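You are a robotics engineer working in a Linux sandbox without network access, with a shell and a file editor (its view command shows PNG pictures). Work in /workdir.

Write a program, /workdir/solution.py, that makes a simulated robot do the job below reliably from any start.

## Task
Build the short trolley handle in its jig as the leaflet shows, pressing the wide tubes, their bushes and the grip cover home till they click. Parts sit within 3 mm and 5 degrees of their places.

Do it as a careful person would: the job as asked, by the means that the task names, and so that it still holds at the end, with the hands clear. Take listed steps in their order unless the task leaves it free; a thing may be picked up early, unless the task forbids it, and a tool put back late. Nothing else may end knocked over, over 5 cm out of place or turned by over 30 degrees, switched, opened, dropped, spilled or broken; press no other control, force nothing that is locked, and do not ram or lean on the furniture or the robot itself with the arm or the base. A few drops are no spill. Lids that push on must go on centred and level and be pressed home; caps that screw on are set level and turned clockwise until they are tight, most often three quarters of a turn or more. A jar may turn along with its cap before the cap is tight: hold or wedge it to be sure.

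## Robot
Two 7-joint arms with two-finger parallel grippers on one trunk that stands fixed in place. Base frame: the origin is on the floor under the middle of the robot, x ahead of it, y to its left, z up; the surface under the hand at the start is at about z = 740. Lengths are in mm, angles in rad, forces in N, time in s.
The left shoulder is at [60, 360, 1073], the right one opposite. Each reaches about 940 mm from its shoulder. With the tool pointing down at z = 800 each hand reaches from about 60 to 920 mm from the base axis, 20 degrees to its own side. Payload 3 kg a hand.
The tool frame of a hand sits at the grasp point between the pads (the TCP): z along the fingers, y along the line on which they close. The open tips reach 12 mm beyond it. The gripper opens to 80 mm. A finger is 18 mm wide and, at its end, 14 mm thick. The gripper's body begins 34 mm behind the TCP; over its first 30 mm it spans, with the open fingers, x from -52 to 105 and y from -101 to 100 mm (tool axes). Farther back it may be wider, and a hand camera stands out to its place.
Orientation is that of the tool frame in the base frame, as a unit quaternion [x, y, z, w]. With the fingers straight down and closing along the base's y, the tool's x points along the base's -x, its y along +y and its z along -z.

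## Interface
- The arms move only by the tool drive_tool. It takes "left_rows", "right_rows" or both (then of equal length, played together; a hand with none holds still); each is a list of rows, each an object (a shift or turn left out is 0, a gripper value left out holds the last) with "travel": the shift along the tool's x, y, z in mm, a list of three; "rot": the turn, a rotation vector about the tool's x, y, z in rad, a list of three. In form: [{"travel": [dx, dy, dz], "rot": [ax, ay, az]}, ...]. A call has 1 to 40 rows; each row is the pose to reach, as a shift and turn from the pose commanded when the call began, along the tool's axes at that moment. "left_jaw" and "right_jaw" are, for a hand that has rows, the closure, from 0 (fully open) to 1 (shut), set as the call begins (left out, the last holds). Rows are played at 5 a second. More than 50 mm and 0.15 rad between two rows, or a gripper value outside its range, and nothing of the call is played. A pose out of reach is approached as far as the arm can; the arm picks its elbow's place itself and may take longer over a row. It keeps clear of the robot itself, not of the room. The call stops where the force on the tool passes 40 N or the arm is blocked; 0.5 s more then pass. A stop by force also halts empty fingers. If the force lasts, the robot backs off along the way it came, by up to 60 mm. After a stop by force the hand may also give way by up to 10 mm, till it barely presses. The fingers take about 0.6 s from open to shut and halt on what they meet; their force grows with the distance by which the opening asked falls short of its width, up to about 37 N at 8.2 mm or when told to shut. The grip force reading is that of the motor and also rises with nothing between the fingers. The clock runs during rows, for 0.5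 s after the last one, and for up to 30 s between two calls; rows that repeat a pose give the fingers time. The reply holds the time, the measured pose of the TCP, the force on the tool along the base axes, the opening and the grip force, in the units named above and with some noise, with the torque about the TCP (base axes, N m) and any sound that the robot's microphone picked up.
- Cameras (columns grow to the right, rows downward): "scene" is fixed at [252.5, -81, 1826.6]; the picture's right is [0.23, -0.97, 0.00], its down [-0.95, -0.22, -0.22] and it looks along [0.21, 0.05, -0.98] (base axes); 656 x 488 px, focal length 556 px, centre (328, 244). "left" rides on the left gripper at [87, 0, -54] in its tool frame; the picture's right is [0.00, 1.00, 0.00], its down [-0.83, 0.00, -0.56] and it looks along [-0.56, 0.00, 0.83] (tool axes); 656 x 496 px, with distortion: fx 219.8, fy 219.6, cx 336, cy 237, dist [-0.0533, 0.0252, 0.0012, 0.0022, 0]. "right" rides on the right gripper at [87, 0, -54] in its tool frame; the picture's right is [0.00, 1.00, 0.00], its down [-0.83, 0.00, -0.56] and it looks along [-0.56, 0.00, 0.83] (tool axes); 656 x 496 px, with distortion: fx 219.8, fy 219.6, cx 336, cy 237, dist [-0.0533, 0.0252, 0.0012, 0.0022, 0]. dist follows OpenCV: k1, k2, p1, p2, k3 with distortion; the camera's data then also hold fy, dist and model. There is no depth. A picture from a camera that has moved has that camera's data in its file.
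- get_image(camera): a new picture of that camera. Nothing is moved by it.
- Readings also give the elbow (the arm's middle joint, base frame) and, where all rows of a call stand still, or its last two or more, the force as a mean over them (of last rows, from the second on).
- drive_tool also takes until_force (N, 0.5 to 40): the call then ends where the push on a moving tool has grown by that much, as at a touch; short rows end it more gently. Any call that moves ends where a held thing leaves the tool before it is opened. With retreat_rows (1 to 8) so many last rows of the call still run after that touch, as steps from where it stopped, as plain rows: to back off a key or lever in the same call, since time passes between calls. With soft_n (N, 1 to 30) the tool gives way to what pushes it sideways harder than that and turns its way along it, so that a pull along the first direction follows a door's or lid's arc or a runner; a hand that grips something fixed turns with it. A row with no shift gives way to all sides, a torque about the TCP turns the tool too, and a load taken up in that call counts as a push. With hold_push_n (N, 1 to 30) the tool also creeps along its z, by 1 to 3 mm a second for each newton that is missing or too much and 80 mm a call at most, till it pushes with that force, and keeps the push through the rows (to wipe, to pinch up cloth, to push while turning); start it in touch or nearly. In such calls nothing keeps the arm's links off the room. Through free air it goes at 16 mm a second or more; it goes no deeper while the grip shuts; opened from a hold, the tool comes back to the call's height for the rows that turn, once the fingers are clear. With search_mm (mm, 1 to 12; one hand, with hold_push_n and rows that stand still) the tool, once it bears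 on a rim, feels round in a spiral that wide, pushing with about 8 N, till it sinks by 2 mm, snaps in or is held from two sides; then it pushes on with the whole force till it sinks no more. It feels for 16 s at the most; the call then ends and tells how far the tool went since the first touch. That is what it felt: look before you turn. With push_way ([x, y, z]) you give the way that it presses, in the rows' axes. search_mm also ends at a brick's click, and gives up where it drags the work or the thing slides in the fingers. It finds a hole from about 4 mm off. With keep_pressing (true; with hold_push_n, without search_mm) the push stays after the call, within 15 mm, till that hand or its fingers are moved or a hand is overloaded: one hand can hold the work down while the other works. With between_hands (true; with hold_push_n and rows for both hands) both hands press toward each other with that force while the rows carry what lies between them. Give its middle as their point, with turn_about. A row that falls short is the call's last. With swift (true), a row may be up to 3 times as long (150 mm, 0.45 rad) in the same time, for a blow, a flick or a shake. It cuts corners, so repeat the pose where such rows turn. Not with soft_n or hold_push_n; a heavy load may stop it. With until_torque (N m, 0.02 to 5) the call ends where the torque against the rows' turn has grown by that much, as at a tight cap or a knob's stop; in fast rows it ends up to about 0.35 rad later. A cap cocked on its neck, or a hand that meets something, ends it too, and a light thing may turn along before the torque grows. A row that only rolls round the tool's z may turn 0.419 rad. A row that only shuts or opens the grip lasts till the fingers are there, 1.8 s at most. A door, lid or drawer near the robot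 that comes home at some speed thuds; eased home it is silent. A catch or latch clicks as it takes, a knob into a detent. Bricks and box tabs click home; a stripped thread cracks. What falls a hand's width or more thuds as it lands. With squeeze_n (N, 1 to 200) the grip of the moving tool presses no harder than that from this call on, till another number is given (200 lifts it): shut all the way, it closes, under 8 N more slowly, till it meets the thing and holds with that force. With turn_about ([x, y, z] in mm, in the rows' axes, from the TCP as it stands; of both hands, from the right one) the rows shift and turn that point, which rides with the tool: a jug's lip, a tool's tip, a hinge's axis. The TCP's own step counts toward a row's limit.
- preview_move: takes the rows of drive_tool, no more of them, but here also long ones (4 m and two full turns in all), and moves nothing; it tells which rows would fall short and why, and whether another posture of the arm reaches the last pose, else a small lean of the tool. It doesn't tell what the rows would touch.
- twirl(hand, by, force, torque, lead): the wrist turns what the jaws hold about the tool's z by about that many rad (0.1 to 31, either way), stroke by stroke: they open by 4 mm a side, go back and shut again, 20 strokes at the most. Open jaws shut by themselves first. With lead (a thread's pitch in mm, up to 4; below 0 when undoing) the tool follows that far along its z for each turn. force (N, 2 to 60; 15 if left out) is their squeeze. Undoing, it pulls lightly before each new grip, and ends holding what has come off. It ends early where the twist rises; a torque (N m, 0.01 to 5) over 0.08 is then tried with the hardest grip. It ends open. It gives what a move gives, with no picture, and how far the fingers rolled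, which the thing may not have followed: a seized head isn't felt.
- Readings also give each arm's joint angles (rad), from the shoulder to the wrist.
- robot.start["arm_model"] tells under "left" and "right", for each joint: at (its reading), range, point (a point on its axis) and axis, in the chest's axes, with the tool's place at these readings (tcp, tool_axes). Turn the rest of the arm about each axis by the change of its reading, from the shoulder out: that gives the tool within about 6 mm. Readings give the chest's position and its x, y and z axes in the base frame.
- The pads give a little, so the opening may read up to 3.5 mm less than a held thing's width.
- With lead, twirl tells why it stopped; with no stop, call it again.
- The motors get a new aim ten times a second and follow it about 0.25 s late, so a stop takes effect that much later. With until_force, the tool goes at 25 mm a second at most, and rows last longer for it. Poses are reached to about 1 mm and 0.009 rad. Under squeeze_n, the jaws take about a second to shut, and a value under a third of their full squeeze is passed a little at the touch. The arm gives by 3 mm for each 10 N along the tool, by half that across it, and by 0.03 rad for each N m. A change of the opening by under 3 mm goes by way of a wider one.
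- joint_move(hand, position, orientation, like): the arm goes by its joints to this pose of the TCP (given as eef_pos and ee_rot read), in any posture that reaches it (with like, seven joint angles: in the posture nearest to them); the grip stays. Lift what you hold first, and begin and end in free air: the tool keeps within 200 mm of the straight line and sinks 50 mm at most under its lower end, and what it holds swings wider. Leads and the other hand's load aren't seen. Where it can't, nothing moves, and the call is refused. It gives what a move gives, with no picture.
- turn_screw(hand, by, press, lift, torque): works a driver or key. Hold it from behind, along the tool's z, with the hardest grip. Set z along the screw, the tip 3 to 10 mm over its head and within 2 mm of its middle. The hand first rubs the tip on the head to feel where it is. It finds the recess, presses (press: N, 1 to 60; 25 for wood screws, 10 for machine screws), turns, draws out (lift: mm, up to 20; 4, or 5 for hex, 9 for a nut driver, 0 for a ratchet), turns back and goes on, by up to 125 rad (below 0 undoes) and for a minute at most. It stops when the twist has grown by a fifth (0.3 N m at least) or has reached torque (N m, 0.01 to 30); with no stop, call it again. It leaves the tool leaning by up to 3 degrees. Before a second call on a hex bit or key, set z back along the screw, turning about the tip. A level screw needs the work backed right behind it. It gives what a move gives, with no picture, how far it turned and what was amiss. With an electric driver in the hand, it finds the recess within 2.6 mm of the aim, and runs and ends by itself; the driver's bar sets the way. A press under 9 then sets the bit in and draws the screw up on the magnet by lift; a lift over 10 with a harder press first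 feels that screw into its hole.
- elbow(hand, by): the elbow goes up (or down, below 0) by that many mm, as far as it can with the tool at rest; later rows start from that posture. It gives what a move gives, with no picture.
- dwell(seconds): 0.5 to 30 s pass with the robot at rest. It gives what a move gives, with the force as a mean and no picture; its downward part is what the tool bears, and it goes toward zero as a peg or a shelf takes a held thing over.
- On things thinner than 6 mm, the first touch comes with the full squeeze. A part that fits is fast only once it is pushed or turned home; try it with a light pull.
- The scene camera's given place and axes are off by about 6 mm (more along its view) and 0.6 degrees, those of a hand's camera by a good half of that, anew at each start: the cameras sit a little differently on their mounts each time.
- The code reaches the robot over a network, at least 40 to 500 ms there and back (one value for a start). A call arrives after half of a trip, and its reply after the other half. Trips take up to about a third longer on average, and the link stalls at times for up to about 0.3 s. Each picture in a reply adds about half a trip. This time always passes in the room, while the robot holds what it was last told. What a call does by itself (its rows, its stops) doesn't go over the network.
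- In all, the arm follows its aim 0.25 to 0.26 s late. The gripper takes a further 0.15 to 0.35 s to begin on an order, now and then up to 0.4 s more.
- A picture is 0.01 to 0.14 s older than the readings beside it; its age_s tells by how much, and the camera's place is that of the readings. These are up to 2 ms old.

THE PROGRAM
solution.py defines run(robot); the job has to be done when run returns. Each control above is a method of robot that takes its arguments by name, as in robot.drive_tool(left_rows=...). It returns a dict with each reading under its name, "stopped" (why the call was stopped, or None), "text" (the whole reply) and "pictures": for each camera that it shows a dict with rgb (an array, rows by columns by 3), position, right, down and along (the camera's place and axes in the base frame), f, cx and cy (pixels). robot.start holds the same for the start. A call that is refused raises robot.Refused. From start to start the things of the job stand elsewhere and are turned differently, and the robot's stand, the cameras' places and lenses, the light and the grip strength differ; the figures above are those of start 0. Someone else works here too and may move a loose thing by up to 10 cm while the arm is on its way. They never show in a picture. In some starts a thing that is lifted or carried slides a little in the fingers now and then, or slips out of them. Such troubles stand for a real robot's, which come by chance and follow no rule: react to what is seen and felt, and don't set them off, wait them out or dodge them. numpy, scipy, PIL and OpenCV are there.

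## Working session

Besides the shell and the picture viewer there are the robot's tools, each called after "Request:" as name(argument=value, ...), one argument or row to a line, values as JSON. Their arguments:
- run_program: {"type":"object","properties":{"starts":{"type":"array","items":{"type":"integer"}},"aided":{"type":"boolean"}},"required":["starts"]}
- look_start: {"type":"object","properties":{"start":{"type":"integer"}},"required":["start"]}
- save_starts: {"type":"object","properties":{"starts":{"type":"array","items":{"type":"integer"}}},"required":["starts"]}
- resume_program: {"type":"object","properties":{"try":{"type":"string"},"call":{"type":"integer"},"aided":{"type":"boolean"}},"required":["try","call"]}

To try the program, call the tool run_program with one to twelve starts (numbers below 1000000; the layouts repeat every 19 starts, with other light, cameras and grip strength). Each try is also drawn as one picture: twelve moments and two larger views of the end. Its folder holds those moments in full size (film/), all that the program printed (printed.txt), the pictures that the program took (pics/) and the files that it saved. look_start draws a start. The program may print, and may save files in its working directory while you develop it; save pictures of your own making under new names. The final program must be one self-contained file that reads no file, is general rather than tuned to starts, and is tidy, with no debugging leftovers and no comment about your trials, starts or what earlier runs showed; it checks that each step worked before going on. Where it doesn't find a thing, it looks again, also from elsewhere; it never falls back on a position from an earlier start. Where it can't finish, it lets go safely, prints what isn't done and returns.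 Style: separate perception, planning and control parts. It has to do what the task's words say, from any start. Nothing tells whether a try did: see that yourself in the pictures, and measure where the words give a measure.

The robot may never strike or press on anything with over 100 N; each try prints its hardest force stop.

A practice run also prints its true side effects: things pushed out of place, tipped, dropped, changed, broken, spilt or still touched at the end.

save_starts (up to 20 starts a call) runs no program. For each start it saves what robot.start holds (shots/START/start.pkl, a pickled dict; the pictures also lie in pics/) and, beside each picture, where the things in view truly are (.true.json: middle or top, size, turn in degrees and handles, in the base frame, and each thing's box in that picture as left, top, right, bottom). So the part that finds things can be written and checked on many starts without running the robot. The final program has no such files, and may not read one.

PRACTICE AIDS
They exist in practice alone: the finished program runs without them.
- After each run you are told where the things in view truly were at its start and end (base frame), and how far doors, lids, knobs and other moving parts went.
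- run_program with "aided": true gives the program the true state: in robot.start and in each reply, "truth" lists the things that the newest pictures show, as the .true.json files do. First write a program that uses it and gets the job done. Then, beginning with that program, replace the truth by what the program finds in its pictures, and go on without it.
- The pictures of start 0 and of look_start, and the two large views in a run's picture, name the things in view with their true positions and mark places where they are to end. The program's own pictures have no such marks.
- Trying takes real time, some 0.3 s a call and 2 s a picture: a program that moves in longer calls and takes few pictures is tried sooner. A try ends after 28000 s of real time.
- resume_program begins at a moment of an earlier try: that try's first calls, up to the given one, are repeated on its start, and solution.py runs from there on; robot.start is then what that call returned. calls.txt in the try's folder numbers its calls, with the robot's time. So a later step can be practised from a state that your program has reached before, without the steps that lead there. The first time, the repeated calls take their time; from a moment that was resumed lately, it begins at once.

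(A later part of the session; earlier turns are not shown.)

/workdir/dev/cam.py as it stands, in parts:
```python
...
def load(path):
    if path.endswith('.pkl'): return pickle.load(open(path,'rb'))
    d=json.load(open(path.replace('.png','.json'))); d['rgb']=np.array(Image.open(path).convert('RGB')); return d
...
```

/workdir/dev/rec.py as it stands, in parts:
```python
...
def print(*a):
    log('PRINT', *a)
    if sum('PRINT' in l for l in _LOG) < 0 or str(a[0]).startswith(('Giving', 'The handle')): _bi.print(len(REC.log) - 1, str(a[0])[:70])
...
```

```bash
cd /workdir; cat src/50_plan.py
```

```text
# ======================================================================
# Planning: room, ways, viewpoints and grasps
# ======================================================================

# The shut hand: blocks, the spacing of points on them, their way on opening, side margin's number, margin below.
HAND = [*(([Block((18, 14), (-5.5, 12), at=(0, 7 * side))], 4, side, 0, 1) for side in BOTH),
        *(([Block((22, 17), (-34, -5), at=(0, 18.5 * side))], 6, side, 1, 2) for side in BOTH),
        ([Block((40, 206), (-115, -34), 10), Block((25, 34), (-88, -45), at=(-40, 0))], 10, 0, 3, 4),
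        ([Block((50, 190), (-160, -115), 20), cylinder(90, (-160, -108))], 14, 0, 3, 5),
        ([Block((34, 28), (-86, -48), at=(95, 0)), Block((60, 16), (-104, -68), at=(52, 0))], 14, 0, 5, 10)]
HULL = np.array([[*point, *rest] for blocks, step, *rest in HAND for block in blocks for point in block.skin(step)])
PADS = HULL[(HULL[:, 4] == 0) & (HULL[:, 2] > 11.9)]
CORNERS = HULL[ConvexHull(HULL[:, :3]).vertices]


class Terrain:
    """The height of everything on the table, spread sideways by each of a few margins."""

    CELL, LOW, SIZE = 2.0, np.array([150.0, -800.0]), np.array([540, 860])
    MARGINS = (0, 2, 4, 6, 8, 12, 16, 20, 24, 30)
    TIGHTNESS = (np.inf, 3.0, 1.5, 0.5, 0.2)

    def __init__(self, world, *but, floor=TABLE):
        points = np.vstack([world.clutter, *(thing.skin(1.8) for thing in world.things(*but))])
        points[:, 2] += min(floor - TABLE, 40)
        tops = [np.full(self.SIZE, floor, np.float32)]
        np.maximum.at(tops[0], self.cells(points), points[:, 2].astype(np.float32))
        for more in np.diff(self.MARGINS):
            width = 2 * int(more / self.CELL) + 1
            tops.append(cv2.dilate(tops[-1], cv2.getStructuringElement(cv2.MORPH_ELLIPSE, (width, width))))
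        self.tops = np.array(tops)

    def cells(self, points):
        cells = np.clip((points[..., :2] - self.LOW) / self.CELL, 0, self.SIZE - 1).astype(int)
        return cells[..., 0], cells[..., 1]

    def depth(self, points, margin):
        """How far the deepest of the points lies under the tops, for each set of points."""
        return (self.tops[(np.minimum(margin, len(self.tops) - 1), *self.cells(points))] - points[..., 2]).max(-1)

    def room(self, places, height):
        """How far the places lie from anything that stands higher than that over the table."""
        low = (self.tops[2] < TABLE + height).astype(np.uint8)
        return cv2.distanceTransform(low, cv2.DIST_L2, 5)[self.cells(places)] * self.CELL

    @staticmethod
    def hull_at(tools, openings, hull):
        spread = np.multiply.outer(np.broadcast_to(openings, len(tools)) / 2, hull[:, 3])
        return carry(tools, hull[:, :3]) + spread[..., None] * tools[:, None, :3, 1] - hull[:, 5:] * Z

    def hand_depth(self, tools, openings, margin=0, hull=HULL):
        return self.depth(self.hull_at(tools, openings, hull), hull[:, 4].astype(int) + margin)

    def tightness(self, tools, openings):
        """A cost for how near the hand comes to anything; infinite where it touches."""
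        points, costs = self.hull_at(tools, openings, HULL), np.zeros(len(tools))
        for margin, cost in enumerate(self.TIGHTNESS):
            free = np.flatnonzero(costs == 0)
            costs[free[self.depth(points[free], HULL[:, 4].astype(int) + margin) > 0]] = cost
        return costs


def lift_needed(hand, terrain, tools):
    """By how much each pose must rise for hand, arm and load to travel well clear of everything."""
    depths = [terrain.hand_depth(tools, hand.opening, 5),
              terrain.depth(hand.arm.underside(hand.arm.postures(tools)[0]), 9),
              *(terrain.depth(carry(tools @ inverse(hand.grasp), held.shape.skin(8)), 5) for held in hand.held())]
    return np.max(depths, 0) + HEADROOM


def clear_over(hand, terrain, tool):
    return shift(z=max(lift_needed(hand, terrain, tool[None])[0], 0)) @ tool


def route(hand, terrain, goal):
    """The corners of a clear way that ends at the goal, or as near above it as is clear."""
    start, goal = clear_over(hand, terrain, hand.aim), clear_over(hand, terrain, goal)
    way = hand.arm.between(start, goal, np.linspace(0, 1, 3 * len(hand.arm.line(start, goal, 40))))
    lifts = lift_needed(hand, terrain, way)
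    height = np.max(way[:, 2, 3] + lifts, where=lifts > 1, initial=0)
    corners = [hand.aim, at_height(start, max(height, start[2, 3])), at_height(goal, max(height, goal[2, 3])), goal]
    return [b for a, b in zip(corners, corners[1:]) if np.abs(a - b).max() > 1e-6] or [goal]


def strain(hand, terrain, tools, openings, lift=0.0):
    """A cost for each pose of this hand; infinite where it touches, or can't reach it or rise from it."""
    arm, costs = hand.arm, np.full(len(tools), np.inf)
    near = np.flatnonzero(arm.within_reach(tools))
    costs[near] = terrain.tightness(tools[near], np.broadcast_to(openings, len(tools))[near])
    for rise in {0.0, lift}:
        free = np.flatnonzero(np.isfinite(costs))
        if len(free):
            postures, reached = arm.postures(shift(z=rise) @ tools[free])
            spare = np.minimum(postures - arm.limits[0], arm.limits[1] - postures).min(1)
            reached &= terrain.depth(arm.underside(postures), 8) < -5
            costs[free] += np.where(reached, 2 * np.maximum(0.4 - spare, 0), np.inf)
    for failed in hand.failures:
        costs += AWKWARD * np.exp(-np.sum(((tools - failed) / [0.25, 0.25, 0.25, 20]) ** 2, (1, 2)))
    return costs + awkwardness(arm, tools)


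def awkwardness(arm, tools):
    lean = np.arccos(np.clip(-tools[:, 2, 2], -1, 1))
    across = np.maximum(-arm.outward * tools[:, 1, 3], 0)
    return 1.5 * lean ** 2 + 0.05 * arm.wrist_turn(tools) ** 2 + (across / 300) ** 2


def outlooks(hand, terrain, target, distance, count, taken=()):
    """Clear tool poses from which the camera sees the target, as unlike each other as may be."""
    tools, ranges = [], []
    for yaw, pitch, aside, more in lattice(np.arange(0, 360, 30) * DEG, np.array([-15, 0, 18]) * DEG,
                                           (-0.5, 0, 0.5), (0, 50, 120)):
        tool = aimed((0, 0, 0), yaw, pitch)
        ray = np.array([aside, -0.3, 1])
        tools.append(shift(*target - carry(tool @ hand.mount, ray / length(ray) * (distance + more))) @ tool)
        ranges.append(more)
    tools, ranges = np.array(tools), np.array(ranges)
    costs = strain(hand, terrain, tools, hand.opening) + ranges / 50
    usable = np.isfinite(costs) & (terrain.hand_depth(tools, hand.opening, 5) < -HEADROOM) & (tools[:, 0, 3] > 330)
    tools, costs = tools[usable], costs[usable]

    def aspect(poses):
        sight = (poses @ hand.mount)[:, :3, 3] - target
        return np.c_[sight / length(sight)[:, None], 0.4 * poses[:, :2, 1]]

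    chosen = []
    for _ in range(min(count, len(tools))):
        others = np.array([*taken, *chosen] or [hand.tool])
        unlike = length(aspect(tools)[:, None] - aspect(others)).min(1)
        worth = np.minimum(unlike, 0.75) if len(taken) + len(chosen) else -unlike
        chosen.append(tools[np.argmax(worth - 0.25 * costs)])
    chosen.sort(key=hand.arm.wrist_turn)
    turns = [abs(hand.arm.wrist_turn(tool) - hand.arm.wrist_turn(hand.tool)) for tool in chosen]
    return chosen[::-1] if chosen and turns[-1] < turns[0] else chosen


PITCHES = np.array([0, 6, -6, 13, -13, 24, -24, 35, -35, 45, -45]) * DEG
PAD = lattice(np.linspace(-8, 8, 9), [0], np.linspace(-4.5, 11, 8))
PAD_BORDER = lattice(np.linspace(-11, 11, 7), [0], np.linspace(-7.5, 13, 7))


@dataclass
class Grasps:
    """Tool poses in a part's frame, with the part's width between the pads and a cost for each."""

    poses: np.ndarray
    widths: np.ndarray
    costs: np.ndarray


def pinch(shape, poses, axis):
    """Centres poses that close along an axis of the shape. Gives them, the widths, and where the pads bear."""
    border, rest = carry(poses, PAD_BORDER), np.arange(3) != axis
    met = np.array([np.all(np.abs(border - b.centre)[..., rest] <= b.half[rest], -1).any(1) for b in shape.blocks]).T
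    faces = [side * np.max(np.where(met, [side * b.centre[axis] + b.half[axis] for b in shape.blocks], -99), 1)
             for side in BOTH]
    poses[:, axis, 3] = np.mean(faces, 0)
    pad, bearing = carry(poses, PAD), []
    for side, face in zip(BOTH, faces):
        pad[..., axis] = (face - 0.3 * side)[:, None]
        bearing.append(shape.holds(pad.reshape(-1, 3)).reshape(pad.shape[:2]) >= 0)
    return poses, faces[0] - faces[1], bearing[0] & bearing[1]


def grasps_of(thing):
    """The ways of taking the thing from above between flat or round sides."""
    shape, found = thing.shape, []
    upright = shape.round and abs(thing.pose[2, 2]) > 0.9
    spins = np.arange(0, 180, 22.5) * DEG if upright else [shape.round * np.arctan2(*thing.pose[2, 1::-1])]
    for spin, axis in itertools.product(spins, [1] if shape.round else range(3)):
        part = thing.pose @ turn(Z * spin)
        if abs(part[2, axis]) > 0.6 or shape.size[axis] > FULL_OPENING - 20:
            continue
        steps = np.clip(shape.size / 20, 1.5, 9)
        counts = np.where((np.arange(3) == axis) | (np.arange(3) == 0) & upright, 0, (shape.size / 2 + 8) // steps)
        spots = carry(part, shape.centre + steps * lattice(*(np.arange(-n, n + 1) for n in counts)))
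        closing = part[:3, axis]
        down = (closing[2] * closing - Z) / length(closing[:2])
        turns = np.array([np.transpose([np.cross(side * closing, down), side * closing, down]) @ turn(Y * pitch)[:3, :3]
                          for side in BOTH for pitch in PITCHES])
        turns = np.repeat(turns, len(spots), 0)
        tools = stack(turns, np.resize(spots, (len(turns), 3)) - turns @ PAD.mean(0))
        sunk = TABLE + TIP_GAP - Terrain.hull_at(tools, shape.size[axis] + SLACKS[-1], PADS)[..., 2].min(1)
        tools[:, :3, 3] += np.maximum(sunk, 0)[:, None] * down / down[2]
        poses, widths, bearing = pinch(shape, inverse(part) @ tools[sunk < 2.5], axis)
        found.append((turn(Z * spin) @ poses, widths, bearing))
    if not found:
        return Grasps(np.zeros((0, 4, 4)), np.zeros(0), np.zeros(0))
    poses, widths, bearing = map(np.concatenate, zip(*found))
    area = bearing.sum(1)
    off_middle = np.abs(bearing @ PAD[:, 0]) / np.maximum(area, 1)
    overhang = length((poses[:, :3, 3] - shape.balance) * [1, 1, 0.15])
    costs = 3 * (1 - area / max(area.max(initial=0), 1)) + off_middle / 3 + overhang / 15
    firm = area > 0.3 * area.max(initial=0)
    return Grasps(poses[firm], widths[firm], costs[firm])


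def ways_out(world, part, tools):
    """The poses through which the tools take the part away: up a little, then out from under the bezel."""
    skin, lifted = part.skin(5), shift(z=24) @ tools
    if not any(np.all(np.abs(carry(inverse(roof.pose), skin) + 55 * Z) < (98, 22, 55), 1).any()
               for roof in world.built if roof.shape is BEZEL):
        return [lifted]
    aside = carry(inverse(world.frame), tools[:, :3, 3])[:, 1]
    reach = length((tools[:, None, :3, 3] - part.skin(200))[..., :2]).max(1)
    more = np.outer(np.sign(aside) * (reach + 30) - aside, world.frame[:3, 1])
    return [lifted, stack(lifted[:, :3, :3], lifted[:, :3, 3] + more)]


@dataclass
class Plan:
    """A part's way from where it lies to where it is let go."""

    hand: object
    thing: Thing
    grasp: np.ndarray       # the tool's pose in the part's frame
    width: float
    opening: float
    goal: np.ndarray        # the part's pose when it is let go
    cost: float
    step: Step = None       # the step that it completes, if the goal is the part's seat
    relay: object = None    # how the other hand takes the part, if the goal is in the air
    rough: bool = False     # the pads meet corners of the part, which may turn between them
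    shove: bool = False     # the shut fingers push the part along instead of holding it


def cost_of(plan):
    return plan.cost if plan else 30.0


class Planner:
    """Chooses a hand, a grasp and a goal for one part. Given `holder`, that hand has it already."""

    def __init__(self, world, hands, thing, holder=None):
        self.world, self.thing, self.holder = world, thing, holder
        self.hands = [holder] if holder else hands
        self.after = Terrain(world, thing)
        self.before = self.after if holder else Terrain(world)
        self.grasps = (Grasps(holder.grasp[None], np.array([holder.opening]), np.zeros(1)) if holder
                       else grasps_of(thing))
        self.picks = thing.pose @ self.grasps.poses
        self.usable = np.flatnonzero(
            bool(holder) | (self.before.hand_depth(self.picks, self.grasps.widths + SLACKS[-1], 0, PADS) < 0))
        self.takings = {hand: np.full((len(self.picks), len(SLACKS)), np.nan) for hand in self.hands}

    def taking(self, hand, grasps):
        """The cost of taking the part with each of these grasps and each slack of the fingers."""
        costs = self.takings[hand]
        new = np.unique(grasps[np.isnan(costs[grasps, 0])])
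        for k, slack in enumerate(SLACKS if len(new) else ()):
            costs[new, k] = 0 if self.holder else k * 0.3 + strain(
                hand, self.before, self.picks[new], self.grasps.widths[new] + slack, 130)
        for tools in ways_out(self.world, self.thing, self.picks[new])[1:]:
            costs[new] += strain(hand, self.after, tools, self.grasps.widths[new])[:, None] / 2
        return costs[grasps]

    def shortlist(self, hand):
        """The cheapest way of each kind in which this hand can take the part, as plans without a goal."""
        costs = np.vstack([self.taking(hand, some) + self.grasps.costs[some, None]
                           for some in np.array_split(self.usable, len(self.usable) // 300 + 1)])
        kinds, plans = [0.4, 0.4, 0.4, self.thing.shape.size.max() / 11], {}
        for k in np.argsort(costs.min(1))[:np.isfinite(costs.min(1)).sum()]:
            grasp, width = self.grasps.poses[self.usable[k]], self.grasps.widths[self.usable[k]]
            plan = Plan(hand, self.thing, grasp, width, width + SLACKS[costs[k].argmin()], None, costs[k].min())
            plans.setdefault(tuple(np.rint(grasp / kinds).flat), plan)
        return list(plans.values())

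    def choose(self, grasps, goals, costs, step=None):
        """The cheapest plan among pairs of a grasp's number and a goal, or None."""
        ends = shift(z=2 * bool(self.holder)) @ goals @ self.grasps.poses[grasps]
        openings = self.grasps.widths[grasps] + SLACKS[-1]
        options = np.flatnonzero(ends[:, 2, 2] < -np.cos(MOST_LEAN))
        options = np.concatenate([some[self.after.hand_depth(ends[some], openings[some], 0, PADS) < 0]
                                  for some in np.array_split(options, len(options) // 5000 + 1)])
        best, lift = None, step.entry + 2 * HEADROOM if step else 80
        for hand in self.hands:
            near = options[hand.arm.within_reach(ends[options]) & hand.arm.within_reach(self.picks[grasps[options]])]
            if not len(near):
                continue
            own = self.grasps.costs[grasps] + costs
            least = own[near] + awkwardness(hand.arm, ends[near])
            least += 0 if self.holder else awkwardness(hand.arm, self.picks[grasps[near]])
            order = np.argsort(least)
            for batch in np.array_split(order, len(order) // 200 + 1):
                if best and least[batch[0]] > best.cost - 0.3:
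                    break
                some = near[batch]
                some = some[np.isfinite(self.taking(hand, grasps[some]).min(1))]
                if not len(some):
                    continue
                taking = self.taking(hand, grasps[some])
                total = own[some] + taking.min(1) + strain(hand, self.after, ends[some], openings[some], lift)
                k, option = total.argmin(), some[total.argmin()]
                if total[k] < (best.cost if best else np.inf):
                    width = self.grasps.widths[grasps[option]]
                    best = Plan(hand, self.thing, self.grasps.poses[grasps[option]], width,
                                width + SLACKS[taking[k].argmin()], goals[option], total[k], step)
        return best

    def to_seat(self, step):
        """A plan that takes the part straight to its seat."""
        shape, seat = self.thing.shape, self.world.frame @ step.seat
        spins = np.array([0, 30, -30, 90] if shape.round else [0]) * DEG
        ways = [(rise, spin, S) for rise in np.unique(np.linspace(0, step.drop, 5))
                for spin in spins for S in shape.symmetries]
        goals = np.array([shift(z=rise) @ seat @ turn(Z * spin) @ S for rise, spin, S in ways])
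        costs = np.array([rise / (step.drop + 1) + 0.5 * abs(spin) for rise, spin, _ in ways])
        grasps, chosen = lattice(self.usable, np.arange(len(ways))).T
        goals = goals[chosen]
        if shape.round:
            closing = self.grasps.poses[grasps, :3, 1]
            back = Rotation.from_rotvec(np.outer(np.arctan2(closing[:, 0], closing[:, 1]), Z)).as_matrix()
            goals = goals @ stack(back, 0 * closing)
        return self.choose(grasps, goals, costs[chosen], step)

    def free_spots(self):
        """Places on the table with much room round them, easy to reach and not far from the part."""
        final = Terrain(self.world.supposing(len(STEPS), self.world.loose), self.thing)
        places = Terrain.LOW + Terrain.CELL * lattice(*(np.arange(0, count, 4) for count in Terrain.SIZE))
        room = np.minimum(self.after.room(places, 1), self.world.inland(places) - 30)
        reach = np.min([np.abs(length(places - hand.arm.shoulder[:2]) - 560) for hand in self.hands], 0)
        worth = (np.minimum(room, self.thing.shape.radius + 50) + 0.6 * np.minimum(final.room(places, 50), 140)
                 - np.maximum(reach - 110, 0) - 0.08 * length(places - self.thing.centre[:2]))
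        spots = []
        for _ in range(4):
            spots.append(places[worth.argmax()])
            worth[length(places - spots[-1]) < 90] = -np.inf
        return spots

    def to_table(self, rest):
        """A plan that sets the part down on a free place, so that it comes to lie in this rest."""
        shape, size = self.thing.shape, np.abs(rest[:3, :3]) @ self.thing.shape.size
        tilt = 0.45 * np.arctan2(size[:2].min(), size[2])
        pitches = np.array([aimed((0, 0, 0), 0, pitch) for pitch in np.union1d(PITCHES, np.arange(-50, 51, 5) * DEG)])
        grasps, chosen = lattice(self.usable, np.arange(len(pitches))).T
        parts = pitches[chosen] @ np.linalg.inv(self.grasps.poses)[grasps]
        if shape.round:
            off = np.abs(np.arcsin(np.minimum(np.abs(parts[:, 2, 2]), 1)) - np.arcsin(min(abs(rest[2, 2]), 1)))
        else:
            ups = np.array([(rest @ S)[2, :3] for S in shape.symmetries])
            off = np.arccos(np.clip((parts[:, 2, :3] @ ups.T).max(1), -1, 1))
        grasps, parts, off = grasps[off < tilt], parts[off < tilt], off[off < tilt]
        parts[:, :2, 3] -= carry(parts, [shape.centre])[:, 0, :2]
        parts[:, 2, 3] += TABLE - carry(parts, shape.corners)[..., 2].min(1)
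        order = np.argsort(self.grasps.costs[grasps] + 20 * off)
        lowest = Terrain.hull_at(parts @ self.grasps.poses[grasps], self.grasps.widths[grasps], CORNERS)[..., 2].min(1)
        order = order[lowest[order] > TABLE][:1500]
        takings = np.min([self.taking(hand, grasps[order]).min(1) for hand in self.hands], 0)
        total = takings + self.grasps.costs[grasps[order]] + 20 * off[order]
        order = order[np.argsort(total)[:min(np.isfinite(total).sum(), 40)]]
        if not len(order):
            return None
        places = [(rank, shift(*spot) @ turn(Z * yaw)) for rank, spot in enumerate(self.free_spots())
                  for yaw in np.arange(0, 360, 30) * DEG]
        goals = np.concatenate([place @ parts[order] for _, place in places])
        costs = np.concatenate([20 * off[order] + 0.3 * rank for rank, _ in places])
        clear = self.after.depth(carry(goals, shape.skin(12)), 6) < 0.5
        return self.choose(np.tile(grasps[order], len(places))[clear], goals[clear], costs[clear])


def fouls(others, openings, other_openings, hull, margin):
    """For poses of another hand in this one's frame: whether it is in the way of this one's coming or going."""
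    points, hit = Terrain.hull_at(others, other_openings, hull * [1, 1, 1, 1, 1, 0]), np.zeros(len(others), bool)
    for blocks, _, side, more, _ in HAND:
        for block in blocks:
            x, y, z = np.moveaxis(points - block.centre, -1, 0)
            wide, deep, high = block.half + margin + 2 * more
            hit |= np.any((np.abs(x) < wide) & (np.abs(y - side * openings[:, None] / 2) < deep) & (z < high), 1)
    return hit


def pairings(gives, takes):
    """Pairs of grasps that two hands can have at once, cheap ones first: cost, both plans, the taker's grasp."""
    shape = gives[0].thing.shape
    ways = np.array([turn(Z * spin) @ S for spin in (0, np.pi / 2)[:1 + shape.round] for S in shape.symmetries])
    i, j, way = lattice(*(np.arange(len(some)) for some in (gives, takes, ways))).T
    (given, give_openings, give_costs), (taken, take_openings, take_costs) = (
        [np.array(column)[k] for column in zip(*((plan.grasp, plan.opening, plan.cost) for plan in plans))]
        for plans, k in ((gives, i), (takes, j)))
    taken, costs = ways[way] @ taken, give_costs + take_costs
    relative = np.linalg.inv(given) @ taken

    def apart(some, hull, margin):
        some = some[~fouls(relative[some], give_openings[some], take_openings[some], hull, margin)]
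        return some[~fouls(np.linalg.inv(relative[some]), take_openings[some], give_openings[some], hull, margin)]

    order, found = np.argsort(costs), []
    order = order[relative[order, 2, 2] < 0.2]
    for batch in np.array_split(order, len(order) // 1000 + 1):
        clear = apart(apart(batch, HULL[::12], 3)[:60], HULL, 3)
        for margin in (8, 20):
            costs[np.setdiff1d(clear, apart(clear, HULL, margin))] += 1.5
        found += list(clear[np.argsort(costs[clear])[:4]])
        if len(found) > 40:
            break
    return [(costs[k], gives[i[k]], takes[j[k]], taken[k]) for k in sorted(found, key=lambda k: costs[k])]


def meeting(terrain, ahead, giver, relative):
    """The giver's best pose, about so far ahead, for meeting the other hand `relative` to it, and the cost."""
    facing = pose(Rotation.align_vectors([-giver.arm.outward * Y], [Z - relative[:3, 2]])[0].as_matrix())
    tools = np.array([shift(x, 0, MEETING_HEIGHT) @ turn([tilt, 0, yaw]) @ turn(Y * roll) @ facing for x, yaw, tilt, roll
                      in lattice((ahead - 60, ahead + 30), (-0.4, 0, 0.4), (-0.4, 0, 0.4), np.arange(0, 360, 30) * DEG)])
    costs = sum(strain(hand, terrain, tools @ own @ shift(z=-back), 40)
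                for hand, own in ((giver, np.eye(4)), (giver.other, relative)) for back in (0, STAND_OFF))
    return tools[costs.argmin()], 0.15 * costs.min()


def plan_handover(world, hands, planner):
    """A plan in which one hand holds the part out to the other, which can take it to its seat; or None."""
    step, part, plans = STEPS[len(world.built)], planner.thing, []
    seated = Thing(part.shape, shift(z=step.drop) @ world.seated(step).pose)
    there = Planner(world.supposing(len(world.built), [seated, *(t for t in world.loose if t is not part)]), hands, seated)
    for giver in planner.hands:
        gives, takes = planner.shortlist(giver), there.shortlist(giver.other)
        for cost, give, take, grasp in pairings(gives, takes)[:8] if gives and takes else ():
            tool, more = meeting(planner.after, world.jig.centre[0], giver, inverse(give.grasp) @ grasp)
            plans.append(replace(give, goal=tool @ inverse(give.grasp), cost=cost + more, relay=replace(take, grasp=grasp)))
    return min((plan for plan in plans if np.isfinite(plan.cost)), key=cost_of, default=None)


def onward_cost(world, hands, plan, done):
    """What it would cost to take the part to its seat from where the plan sets it down."""
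    moved = Thing(plan.thing.shape, plan.goal)
    then = world.supposing(done, [moved, *(other for other in world.loose if other is not plan.thing)])
    return 3 - 2 * moved.uprightness + cost_of(Planner(then, hands, moved).to_seat(STEPS[done]))


def plan_part(world, hands, part, holder=None):
    """The next move for the part whose turn it is: to its seat, or first to where it is better to take."""
    done, planner = len(world.built), Planner(world, hands, part, holder)
    plans = [planner.to_seat(STEPS[done])]
    if cost_of(plans[0]) > AWKWARD:
        for detour in filter(None, map(planner.to_table, part.shape.rests)):
            detour.cost += onward_cost(world, hands, detour, done)
            plans.append(detour)
    if min(map(cost_of, plans)) > 2.5 * AWKWARD:
        plans.append(plan_handover(world, hands, planner))
    if not holder and min(map(cost_of, plans)) > 4 * AWKWARD:
        plans.append(plan_rough(world, hands, part) or plan_shove(world, hands, part))
    log('options', *[p and round(p.cost, 1) for p in plans])  # DEV
    return min(filter(None, plans), key=cost_of, default=None)


def plan_aside(world, hands, part, holder=None):
    """A move that sets the part down on a free place, if it can the way up that it is now; or None."""
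    rests = sorted(part.shape.rests, key=lambda T: -max((T @ S)[2, :3] @ part.pose[2, :3] for S in part.shape.symmetries))
    return next(filter(None, map(Planner(world, hands, part, holder).to_table, [*rests, part.pose])), None)


def plan_rough(world, hands, part):
    """A move to a free place for a part that lies askew, planned for a box round it; or None."""
    lengthwise = part.pose[:3, part.shape.size.argmax()]
    across = turn(Z * np.arctan2(lengthwise[1], lengthwise[0]))[:3, 1]
    frame = pose(np.transpose([lengthwise, across, np.cross(lengthwise, across)]), part.centre)
    low, high = np.quantile(carry(inverse(frame), part.skin(5)), (0, 1), 0)
    size = high - low
    box = Thing(Shape(part.shape.name, part.shape.colour, [Block(size, (0, size[2]))], reversible=True),
                frame @ shift(*(low + high)[:2] / 2, low[2]))
    others = [other for other in world.loose if other is not part]
    plan = plan_aside(world.supposing(len(world.built), [box, *others]), hands, box)
    into = inverse(box.pose) @ part.pose
    return plan and replace(plan, thing=part, grasp=inverse(into) @ plan.grasp, goal=plan.goal @ into,
                            cost=plan.cost + 2 * AWKWARD, rough=True)


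def strokes(world, terrain, part):
    """For each heading, the shift along the table that gives the part the most room, and the room gained."""
    ways = np.array([turn(Z * heading)[:3, 0] for heading in np.arange(0, 360, 10) * DEG])
    shifts = ways[:, None] * np.arange(0, 121, 8)[:, None]
    moved = part.skin(4) + shifts[:, :, None]
    buried = np.mean(terrain.tops[(0, *terrain.cells(moved))] > moved[..., 2] + 2, -1)
    free = np.logical_and.accumulate((buried < buried[:, :1] + 0.03) & (world.inland(moved).min(-1) > 50), 1)
    room = np.mean(np.minimum(terrain.room(moved, 50), 140) + 2 * np.minimum(terrain.room(moved, 1), 30), -1)
    gains = np.where(free, room - room[:, :1] - 0.1 * length(shifts), 0)
    return [(some[gain.argmax()], gain.max()) for some, gain in zip(shifts, gains) if gain.max() > 5]


def pushers(part, way):
    """Tool poses with the shut fingers right behind the part, in line with its balance point."""
    skin, balance = part.skin(4), carry(part.pose, part.shape.balance)
    lane = skin[np.abs((skin - balance) @ np.cross(Z, way)) < 8]
    rear = lane[lane @ way < np.min(lane @ way) + 4]
    x, y, _ = balance + way * (np.min((rear - balance) @ way) - 20)
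    heights = np.maximum(np.linspace(rear[:, 2].min() - 2, rear[:, 2].max() - 4, 4), TABLE + 1.5)
    return np.array([aimed((x, y, z + 9 * abs(np.sin(pitch))), np.arctan2(way[1], way[0]) + yaw, pitch) @ shift(z=-12)
                     for z, yaw, pitch in lattice(np.unique(heights), np.arange(0, 360, 30) * DEG, PITCHES)])


def plan_shove(world, hands, part):
    """A stroke of the shut fingers that pushes the part out to where there is more room; or None."""
    before, after, plans = Terrain(world), Terrain(world, part), []
    for stroke, gain in strokes(world, after, part):
        tools = pushers(part, stroke / length(stroke))
        for share in np.linspace(0, 1, 12):
            tools = tools[after.hand_depth(shift(*share * stroke) @ tools, 0) < 0]
        for hand in hands if len(tools) else ():
            costs = strain(hand, before, tools, 0, 130) + strain(hand, after, shift(*stroke) @ tools, 0)
            costs += 5 * AWKWARD + (tools[:, 2, 3] - part.centre[2] - gain) / 10
            plans.append(Plan(hand, part, inverse(part.pose) @ tools[costs.argmin()], 0, 0, shift(*stroke) @ part.pose,
                              costs.min(), shove=True))
    return min((plan for plan in plans if np.isfinite(plan.cost)), key=cost_of, default=None)


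def plan_rescue(world, hands, part):
    """A move away from the jig for a part that the handle would wall in before its turn, or None."""
    turns = {step.shape: k for k, step in enumerate(STEPS)}
    done, (x, y, _) = turns[part.shape], np.abs(carry(inverse(world.frame), part.centre))
    if np.hypot(max(x - 95, 0), y) > 150 or done == len(world.built):
        return None
    then = world.supposing(done, [other for other in world.loose if other is part or turns[other.shape] > done])
    later = cost_of(Planner(then, hands, part).to_seat(STEPS[done]))
    if later < AWKWARD:
        return None
    plan = plan_aside(world, hands, part)
    log('rescue', part, later, cost_of(plan))  # DEV
    return plan if plan and plan.cost + onward_cost(then, hands, plan, done) < later else None
```

```bash
cd /workdir; python - <<'E'
import pickle
r=pickle.load(open('runs/028_start113/rec.pkl','rb'))
for k in (74,75,76):
    print(k, r[k][2]['stopped']); print()
E
cat src/35_find.py
```

```text
74 stopped in row 7 (left hand): the force on the tool changed by as much as was asked; the commanded pose now lies on the row's line, as far along as the tool got

75 stopped in row 5 (left hand): the force on the tool passed its limit at 40 N (the readings are from after the stop); the commanded pose is now the measured one

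76 stopped in row 5 (left hand): the force on the tool changed by as much as was asked; the commanded pose now lies on the row's line, as far along as the tool got



# ======================================================================
# Perception: finding things
# ======================================================================

def alike(colour):
    """The colours that can be taken for this one."""
    own = np.array(COLOURS[colour])
    return [name for name, other in COLOURS.items() if colour == "coil"
            or np.all(np.minimum(own, other)[:, 1] + COLOUR_BLUR / 2 > np.maximum(own, other)[:, 0])]


def plausibility(thing):
    """Its merit, with a little more for lying level and the right way up."""
    return thing.merit + 0.04 * thing.level + 0.04 * thing.upright


def oddness(thing, others):
    """How much speaks against a pose: cutting into other things, or resting on nothing."""
    skin = thing.shape.skin(3)
    skin = carry(thing.pose, skin[thing.shape.holds(skin, 0.5) >= 0])
    cuts, gaps = [np.mean(skin[:, 2] < TABLE - 2)], [skin[:, 2].min() - TABLE]
    for other in others:
        if length(other.centre - thing.centre) < other.shape.radius + thing.shape.radius:
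            cuts.append(np.mean(other.shape.holds(carry(inverse(other.pose), skin), -1) >= 0) + thing.overlaps(other))
            if not thing.level:
                gaps.append(cKDTree(other.skin(4)).query(skin[::3], distance_upper_bound=30)[0].min())
    return min(8 * max(cuts), 0.25 + max(cuts)) + np.clip((min(gaps) - 3) / 40, 0, 0.4)


def tried(guess, views, others, reaches):
    """The guess fitted to the views, its merit lessened by what speaks against its pose."""
    fit = refit(guess, views, others, reaches=reaches)
    fit.merit -= oddness(fit, others) if fit.shape in PARTS else 0
    return fit


def variants(thing, any_pose):
    """The thing, and the thing turned in each way in which it would fill about the same space."""
    shape, found = thing.shape, [thing]
    lengthwise = np.eye(3)[shape.size.argmax()]
    heading = [np.arctan2(*(T[:3, :3] @ lengthwise)[1::-1]) for T in (thing.pose, *shape.rests)]
    options = [Thing(shape, shift(*thing.centre[:2], TABLE) @ turn(Z * (heading[0] - own + yaw)) @ rest)
               for rest, own in zip(shape.rests, heading[1:]) for yaw in np.arange(0, 360, 30) * DEG]
    if any_pose:
        turns = [*map(pose, Rotation.create_group("O").as_matrix()),
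                 *(turn(axis * angle) for axis in (X, Y, Z) for angle in np.arange(30, 360, 30) * DEG)]
        options += [Thing(shape, thing.pose @ about(shape.centre, T), False) for T in turns]
    for new in options:
        stray = np.abs(carry(inverse(thing.pose) @ new.pose, shape.corners) - shape.centre) - shape.size / 2
        if stray.max() < 14 and all(old.level != new.level or shape.turn_between(old.pose, new.pose) > 15 * DEG
                                    for old in found):
            found.append(new)
    return found


def polish(thing, views, others, any_pose):
    """The best fit among the thing's variants."""
    rough = sorted((tried(guess, views[:3], others, (4, 2.5)) for guess in variants(thing, any_pose)), key=plausibility)
    fine = [tried(guess, views, others, (2.5, 2, 1.5)) for guess in rough[-4:]]
    log('    polish', *sorted(fine, key=plausibility)[::-1][:3])  # DEV
    return max(fine, key=plausibility)


class Finder:
    """Searches a patch of the table, seen in several views, for things that aren't known yet."""

    CELL = 3.0

    def __init__(self, views, middle, reach):
        self.views, self.low = views, np.array([*np.subtract(middle[:2], reach), TABLE + self.CELL / 2])
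        self.count = tuple(int(2 * half / self.CELL) + 1 for half in reach)
        self.places = (self.low[:2] + self.CELL * lattice(*map(np.arange, self.count))).reshape(*self.count, 2)
        self.allowed = np.ones(self.count, bool)
        self.random = np.random.default_rng(0)
        self.weights = []
        for view in views:
            rays = view.rays(lattice(*map(np.arange, view.size[::-1]))[:, ::-1]) @ view.camera[:3, :3].T
            nearness = np.maximum(-rays[:, 2] / length(rays), 0) * 350 / (view.camera[2, 3] - TABLE)
            weight = np.minimum(nearness, 1.3).reshape(view.size[::-1]) ** 2 * ~view.cover(view.screens([]))
            self.weights.append(weight.astype(np.float32))

    def volume(self, images, height):
        """The mean of the views' images for each cell up to that height, indexed by x, y, z."""
        sums = np.zeros((int(height / self.CELL) + 1, *self.count, 2), np.float32)
        for view, weight, image in zip(self.views, self.weights, images):
            pair = np.dstack([weight * image, weight])
            into = view.lens @ (inverse(view.camera) @ shift(*self.low))[:3] * [*[self.CELL] * 3, 1]
            for k, layer in enumerate(sums):
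                layer += cv2.warpPerspective(pair, np.c_[into[:, 1], into[:, 0], into[:, 3] + k * into[:, 2]],
                                             self.count[::-1], flags=cv2.INTER_NEAREST | cv2.WARP_INVERSE_MAP)
        return np.moveaxis(sums[..., 0] / (sums[..., 1] + 0.4), 0, 2)

    def evidence(self, colour, known, height):
        """The volume of a colour's evidence, less what the known things account for."""
        images = [np.minimum(view.evidence(colour), ~view.cover(view.screens(known), alike(colour)))
                  for view in self.views]
        return self.volume(images, height)

    def values(self, volume, points):
        cells = np.rint((points - self.low) / self.CELL).astype(int)
        return volume[tuple(np.moveaxis(np.clip(cells, 0, np.array(volume.shape) - 1), -1, 0))]

    def scores(self, shape, volumes, poses):
        """How well the shape fills the evidence at each pose."""
        filled, lowest = [], []
        for colour, volume in volumes.items():
            points = carry(poses, shape.matter[colour])
            filled.append(self.values(volume, points))
            lowest.append(points[..., 2].min(1))
        halo = carry(poses, shape.halo)
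        spill = np.maximum(self.values(volumes[shape.colour], halo), 0) * (halo[..., 2] > TABLE)
        sunk = np.maximum(TABLE - 1 - np.min(lowest, 0), 0)
        return np.hstack(filled).mean(1) - 0.6 * spill.mean(1) - 0.05 * sunk

    def seeds(self, volume, count, rejected):
        """Centres of the most promising cells, some way apart and away from the rejected guesses."""
        smooth = ndimage.uniform_filter(volume, 2, mode="nearest")
        untried = np.all([self.allowed, *(length(self.places - guess.centre[:2]) > 55 for guess in rejected)], 0)
        cells = np.argwhere((smooth > 0.15) & untried[..., None])
        cells = cells[np.argsort(-smooth[tuple(cells.T)])]
        first = np.unique(cells[:, :2] // 4, axis=0, return_index=True)[1]
        return self.low + self.CELL * cells[np.sort(first)[:count]]

    def climb(self, shape, volumes, poses, freedom, keep):
        """Improves the best poses by random steps. Gives the best ones that lie apart, with their scores."""
        scores = np.concatenate([self.scores(shape, volumes, some)
                                 for some in np.array_split(poses, len(poses) // 2000 + 1)])
        for count, size in ((120, 8), (120, 6), (80, 4), (60, 3), (50, 2), (40, 1.5), (40, 1)):
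            poses = poses[np.argsort(-scores)]
            squares = np.unique(carry(poses, [shape.centre])[:, 0, :2] // 60, axis=0, return_inverse=True)[1].ravel()
            rivals = np.cumsum(squares[:, None] == np.arange(squares.max() + 1), 0)[np.arange(len(poses)), squares]
            poses = poses[rivals <= count // 6][:count]
            steps = self.random.normal(size=(len(poses), 16, 6)) * freedom * size
            steps[:, 0] = 0
            steps, tried = steps.reshape(-1, 6), np.repeat(poses, 16, 0)
            centres = carry(tried, [shape.centre])[:, 0] + steps[:, :3]
            tried[:, :3, :3] = Rotation.from_rotvec(steps[:, 3:] / shape.radius).as_matrix() @ tried[:, :3, :3]
            tried[:, :3, 3] = centres - tried[:, :3, :3] @ shape.centre
            scores = self.scores(shape, volumes, tried).reshape(-1, 16)
            poses, scores = tried[scores.argmax(1) + 16 * np.arange(len(poses))], scores.max(1)
        chosen, centres = [], carry(poses, [shape.centre])[:, 0]
        for k in np.argsort(-scores):
            if all(length(centres[k] - centres[j]) > 0.4 * shape.radius + 6 for j in chosen):
                chosen.append(k)
        return [(scores[k], poses[k]) for k in chosen[:keep]]

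    def guesses(self, shape, known, level, rejected=()):
        """Likely poses of the shape, as things: at rest on the table, or else in any pose."""
        height = max(carry(T, np.vstack([shape.halo, *shape.matter.values()]))[:, 2].max() for T in shape.rests)
        if not level:
            height = max(t.skin(50)[:, 2].max() for t in known if t.shape is not LEAFLET_ROOM) - TABLE + 60
        volumes = {colour: self.evidence(colour, known, height) for colour in shape.matter if colour != "metal"}
        seeds = self.seeds(volumes[shape.colour], 500 if level else 60, rejected)
        if not len(seeds):
            return []
        if level:
            yaws = np.linspace(0, 2 * np.pi, 2 * int(min(shape.radius, 100) / 8) + 5, endpoint=False)
            families = [np.array([shift(z=TABLE) @ turn(Z * yaw) @ T for yaw in yaws]) for T in shape.rests]
        else:
            families = [np.array([pose(R, -R @ shape.centre) for R in Rotation.random(120, self.random).as_matrix()])
                        for _ in range(3)]
        freedom, found = np.array([1, 1, 0, 0, 0, 1]) if level else np.full(6, 0.8), []
        for family in families:
            poses = np.tile(family, (len(seeds), 1, 1))
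            poses[:, :3, 3] += np.repeat(seeds * (freedom[:3] > 0), len(family), 0)
            found += self.climb(shape, volumes, poses, freedom, 3)
        found.sort(key=lambda guess: -guess[0])
        return [Thing(shape, T, level, score) for score, T in found[:6] if score > 0.4 * found[0][0] > 0.02]

    def find(self, shape, known, any_pose=False, rejected=(), hints=()):
        """The likeliest thing of this shape, fitted to the pictures; one without merit if there is none."""
        best = max([Thing(shape, np.eye(4)),
                    *(tried(hint, best_views(hint, self.views, known, 4), known, (4, 2.5, 1.5)) for hint in hints
                      if all(length(hint.centre - other.centre) > 15 for other in rejected))], key=plausibility)
        for level in (True, False)[:1 + any_pose]:
            seen = list(rejected)
            for enough in (SURE, LIKELY, DOUBTFUL):
                if best.merit > enough:
                    break
                found = [tried(guess, best_views(guess, self.views, known, 4), known, (5, 2.5))
                         for guess in self.guesses(shape, known, level, seen)]
                seen += found
                for guess in sorted(found, key=plausibility, reverse=True)[:3]:
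                    if guess.merit > best.merit - 0.15 and length(guess.centre - best.centre) > 12:
                        if shape in PARTS:
                            guess = polish(guess, best_views(guess, self.views, known, 5), known, not level)
                        if all(length(guess.centre - other.centre) > 15 for other in rejected):
                            best = max(best, guess, key=plausibility)
        log('    ?', best)  # DEV
        return best

    def table_outline(self):
        """The corners of the largest stretch of bare table in the patch."""
        bare = self.volume([view.shares["table"] / np.float32(255) for view in self.views], 0)[..., 0] > 0.25
        labels, _ = ndimage.label(ndimage.binary_opening(bare, iterations=4))
        largest = labels == np.bincount(labels.ravel())[1:].argmax() + 1
        return cv2.convexHull(self.places[largest].astype(np.float32))[:, 0]

    def clutter(self, known):
        """The top points of whatever stands on the table besides the known things."""
        images = [np.minimum(1 - view.shares["table"] / np.float32(127.5), ~view.cover(view.screens(known)))
                  for view in self.views]
        layers = np.cumprod(self.volume(images, 130) > 0.55, 2).sum(2)
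        layers = ndimage.grey_opening(layers, 3)
        return np.c_[self.places[layers > 1], TABLE + self.CELL * layers[layers > 1]]


def calibrate(hands, views, marks, things, reaches):
    """Fits the places of the cameras on the hands, and those of the marks on the table, to the views."""
    def mount(hand, x):
        return hand.mount @ twist(x[6 * hands.index(hand):])

    def placed(mark, x):
        dx, dy, yaw = x[6 * len(hands):].reshape(-1, 3)[marks.index(mark)]
        return about(mark.centre, twist([dx, dy, 0, 0, 0, yaw])) @ mark.pose

    sights = [(view, mark.shape, lambda x, v=view, mark=mark: inverse(v.tool @ mount(v.hand, x)) @ placed(mark, x),
               view.screens([thing for thing in things if thing is not mark]))
              for view in views for mark in marks if length(view.camera[:3, 3] - mark.centre) < 450]
    x = fit_edges(sights, [4, 4, 8, 0.008, 0.008, 0.008] * len(hands) + [8, 8, 0.05] * len(marks), reaches)
    for mark in marks:
        mark.pose = placed(mark, x)
    for hand in hands:
        hand.mount = mount(hand, x)


class World:
    """What is known of the table and the things on it."""

    def __init__(self):
        self.jig, self.fixtures = None, []
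        self.loose, self.built = [], []
        self.frame = None                   # of the handle, which has some play in the jig
        self.clutter = np.zeros((0, 3))
        self.sides = np.array([[0.0, 0.0, -1e4]])
        self.clues = []                     # places from which parts have gone
        self.hints = []                     # poses in which a part that has gone may well turn up
        self.doubts = []                    # guesses that did not look right from near by

    def things(self, *but):
        return [thing for thing in (*self.fixtures, *self.built, *self.loose) if thing not in but]

    def parts(self, shape):
        return [part for part in self.loose if part.shape is shape]

    def inland(self, places):
        """How far the places lie from the table's edge."""
        return -(places[..., :2] @ self.sides[:, :2].T + self.sides[:, 2]).max(-1)

    def missing(self, shape):
        return sum(step.shape is shape for step in STEPS) - sum(thing.shape is shape for thing in self.things())

    def lacks(self, step):
        """Whether the step is still to do while a part of its kind is missing."""
        return step in STEPS[len(self.built):] and self.missing(step.shape) > 0

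    @property
    def incomplete(self):
        return any(map(self.missing, PARTS))

    @property
    def floor(self):
        """The height up to which there may be things that aren't known."""
        return TABLE + (260 if self.frame is None else 110 if self.incomplete else 0)

    def seated(self, step):
        return Thing(step.shape, self.frame @ step.seat, False)

    def in_seat(self, part, step, height):
        """Whether the part stands in the step's seat, at most so high over it."""
        seated = self.seated(step)
        offset = part.centre - seated.centre
        return (part.shape is step.shape and length(offset[:2]) < 2.5 and offset[2] < height
                and part.shape.turn_between(part.pose, seated.pose) < 5 * DEG)

    def candidates(self, step):
        """The loose parts to choose from for the step; one that lies over the seat has to go first."""
        seat = cKDTree(self.seated(step).skin(5)[:, :2])
        parts = self.parts(step.shape)
        return [part for part in parts if seat.query(part.skin(5)[:, :2])[0].min() < 6] or parts

    def supposing(self, done, loose):
        """The world as it would be with so many steps done and these loose parts."""
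        other = copy.copy(self)
        other.built, other.loose = [*map(self.seated, STEPS[:done])], loose
        return other

    def find_jig(self, views):
        """Finds the jig. The ends of its rim and its plate look alike, so places to either side are tried too."""
        found = Finder(views, *WORK_AREA).guesses(JIG, [], True)
        if found and found[0].merit > 0.2:
            guesses = (Thing(JIG, found[0].pose @ shift(x)) for x in (0, 24, -24))
            self.jig = max((refit(guess, views, [], [15, 15, 0, 0, 0, 0.1], reaches=(14, 10, 7)) for guess in guesses),
                           key=plausibility)
            self.fixtures = [self.jig]

    def finder(self, views, *patch):
        """A finder that looks for parts on the table and within the arms' reach."""
        finder = Finder(views, *patch)
        finder.allowed = (self.inland(finder.places) > 0) & (length(np.abs(finder.places) - SHOULDER) < 960)
        return finder

    def take_stock(self, views):
        """Finds the table's edges, the leaflet, the stands, and the parts that are plain to see."""
        finder = Finder(views, *WORK_AREA)
        self.sides = ConvexHull(finder.table_outline()).equations
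        self.fixtures += [Thing(LEAFLET_ROOM, guess.pose, False)
                          for guess in finder.guesses(LEAFLET, self.things(), True)[:1] if guess.merit > LIKELY]
        for shape in (TUBE_STAND, SPRING_STAND):
            found = finder.find(shape, self.things())
            if found.merit > DOUBTFUL:
                self.fixtures.append(self.fill_stand(found, views) if shape is TUBE_STAND else found)
        near = self.finder(views, *WORK_AREA)
        for shape in PARTS:
            while self.missing(shape) and (found := near.find(shape, self.things())).merit > LIKELY and found.upright:
                self.add(found)
        clutter = finder.clutter(self.things())
        self.clutter, self.frame = clutter[self.inland(clutter) > 5], self.jig.pose

    def fill_stand(self, stand, views):
        """Settles which way round the tube stand is, and adds the parts that stand in it."""
        views, ways = best_views(stand, views, self.things(), 6), []
        for half_turn in TUBE_STAND.symmetries:
            parts = [Thing(shape, stand.pose @ half_turn @ slot, False) for shape, slot in STAND_SLOTS]
            way = refit(Thing(TUBE_STAND, stand.pose @ half_turn), views, self.things() + parts)
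            parts = [refit(part, views, [way, *(other for other in parts if other is not part)],
                           [3, 3, 0, 0.05, 0.05, 0.03], reaches=(5, 2.5, 1.5)) for part in parts]
            ways.append([way, *parts])
        stand, *parts = max(ways, key=lambda way: sum(thing.merit for thing in way))
        log('stand', stand, *parts)  # DEV
        self.loose += [part for part in parts if part.merit > DOUBTFUL]
        return stand

    def review(self, guess, views):
        """Settles how a guessed part lies, and keeps it if the views bear it out."""
        part = polish(guess, views, self.things(), any_pose=True)
        log('review', guess, '->', part)  # DEV
        if part.merit > LIKELY:
            self.add(part)
        else:
            self.doubts.append(part)

    def give_benefit(self, shape):
        """Takes the best of the doubtful guesses for a part that is nowhere else."""
        guesses = [thing for thing in self.doubts if thing.shape is shape and thing.merit > DOUBTFUL]
        if guesses:
            self.add(max(guesses, key=plausibility))

    def add(self, thing):
        """Notes a part that has been found; one that has slid home by itself counts as built."""
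        log('found', thing)  # DEV
        step = STEPS[min(len(self.built), len(STEPS) - 1)]
        home = self.frame is not None and self.in_seat(thing, step, 2.5)
        (self.built if home and not step.clicks else self.loose).append(self.seated(step) if home else thing)
        gaps, _ = cKDTree(thing.skin(5)[:, :2]).query(self.clutter[:, :2])
        self.clutter = self.clutter[gaps > 15]

    def lose(self, thing, place):
        log('lose', thing, place)  # DEV
        self.loose = [other for other in self.loose if other is not thing]
        self.clues.append(place)
        self.hints.append(thing)

    def suspect(self, finder, shape):
        """The likeliest guess for a missing part that has not been looked into yet."""
        doubts, hints = ([thing for thing in some if thing.shape is shape] for some in (self.doubts, self.hints))
        slots = [Thing(shape, stand.pose @ slot, False) for stand in self.fixtures if stand.shape is TUBE_STAND
                 for kind, slot in STAND_SLOTS if kind is shape]
        return finder.find(shape, self.things(), True, doubts, hints[-6:] + slots)

    def recheck(self, views, place):
        """Fits anew the loose parts near a place where something has happened, and drops those that have gone."""
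        for part in [part for part in self.loose if length((part.centre - place)[:2]) < 200]:
            showing = best_views(part, views, self.things(part), 3)
            fit = refit(part, showing, self.things(part), [6, 6, 0, 0, 0, 0.2], reaches=(5, 2.5, 1.5))
            if fit.merit > LIKELY and length(fit.centre - part.centre) > 1.5:
                part.pose = fit.pose
            elif len(showing) == 3 and fit.merit < min(DOUBTFUL, part.merit / 2):
                self.lose(part, part.centre)

    def update(self, part, views):
        """Fits a loose part to new views. False if the last of them doesn't show it near its place."""
        others = self.things(part)
        best = refit(part, views, others, None if part.level else [3, 3, 0.5, 0.05, 0.05, 0.05])
        last = likeness(best, views[-1:], others)
        log('update', best, 'moved', best.centre - part.centre, 'last', last, DEBUG['like'])  # DEV
        part.pose, part.merit = best.pose, best.merit
        if min(last, best.merit) < DOUBTFUL and part in self.loose:
            self.lose(part, part.centre)
        return part in self.loose

    def audit(self, view, held):
        """Drops the loose parts in whose place the view shows bare table."""
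        for thing in self.loose:
            if length(view.camera[:3, 3] - thing.centre) < 25 * min(thing.shape.size) + 100:
                seen = matter_seen(thing, view, view.screens(self.things(thing) + held))
                if len(seen) > 60 and seen.mean() < -0.6:
                    self.lose(thing, thing.centre)

    def rise_of(self, part, views):
        """How high over its seat the views show the part; None if they don't show it there."""
        rises = 0, 3, 6, 9, 13, 17, 22, 28
        merits = [refit(Thing(part.shape, shift(z=rise) @ part.pose), views, self.things(part),
                        [1, 1, 0, 0.008, 0.008, 0.02], reaches=(3, 2, 1.5)).merit - 0.08 * bool(rise) for rise in rises]
        log('confirm', np.array(merits))  # DEV
        return rises[np.argmax(merits)] if max(merits) > 0.23 else None

    def measure_handle(self, views):
        """Fits the place of the parts in the jig, as one piece."""
        seats = [inverse(self.frame) @ part.pose for part in self.built]
        sights = [(view, part.shape, lambda x, into=inverse(view.camera) @ self.frame, seat=seat: into @ twist(x) @ seat,
                   view.screens(self.things(part)))
                  for view in views for part, seat in zip(self.built, seats) if not part.shape.round]
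        self.frame = self.frame @ twist(fit_edges(sights, [1, 1, 0, 0, 0, 0.01], (2.5, 1.5)))
        for part, seat in zip(self.built, seats):
            part.pose = self.frame @ seat
        log('frame', self.frame)  # DEV


def measure_grasp(hand, views):
    """The tool's pose in the frame of the held part, whose weight may have slid or turned it between the pads."""
    held, closing = hand.held()[0], hand.tool[:3, 1]
    down = closing[2] * closing - Z + 0.1 * hand.tool[:3, 2]
    down /= length(down)
    frame = pose(np.transpose([np.cross(closing, down), closing, down]))
    pads = carry(hand.tool, 3 * Z)

    def fitted(slide, angle):
        guess = Thing(held.shape, shift(*slide * down) @ about(pads, turn(closing * angle)) @ held.pose, False)
        free = angle != 0 or len(views) > 1
        fit = refit(guess, views, [], [0.5 * free, 0.3, 2, 0, 0.05 * free, 0], frame, reaches=(5, 3, 2, 1.5))
        fit.merit += np.mean([definition(fit, view, shift(*2 * down)) for view in views])
        fit.merit -= bool(angle) * (0.1 if hand.balks else 0.25)
        _, across, lifted = (held.centre - fit.centre) @ frame[:3, :3]
        fit.pose = shift(*closing * across + down * max(lifted, 0) * (not free)) @ fit.pose
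        return fit

    angles = np.unique(np.outer(BOTH if hand.balks else hand.overhang, (0, 5, 13, 25))) * DEG
    best = max((fitted(slide, angle) for slide in range(0, LONGEST_SLIDE + 1, 4) for angle in angles),
               key=lambda fit: fit.merit - 0.004 * length(fit.centre - held.centre))
    d = untwist(inverse(hand.tool) @ best.pose @ hand.grasp)  # DEV
    log('grasp', best.merit, 'SLID' * int(length(d[:3]) > 1.5 or abs(d[4]) > DEG), np.r_[d[[0, 2]], d[4] / DEG].round(1))  # DEV
    return inverse(best.pose) @ hand.tool
```

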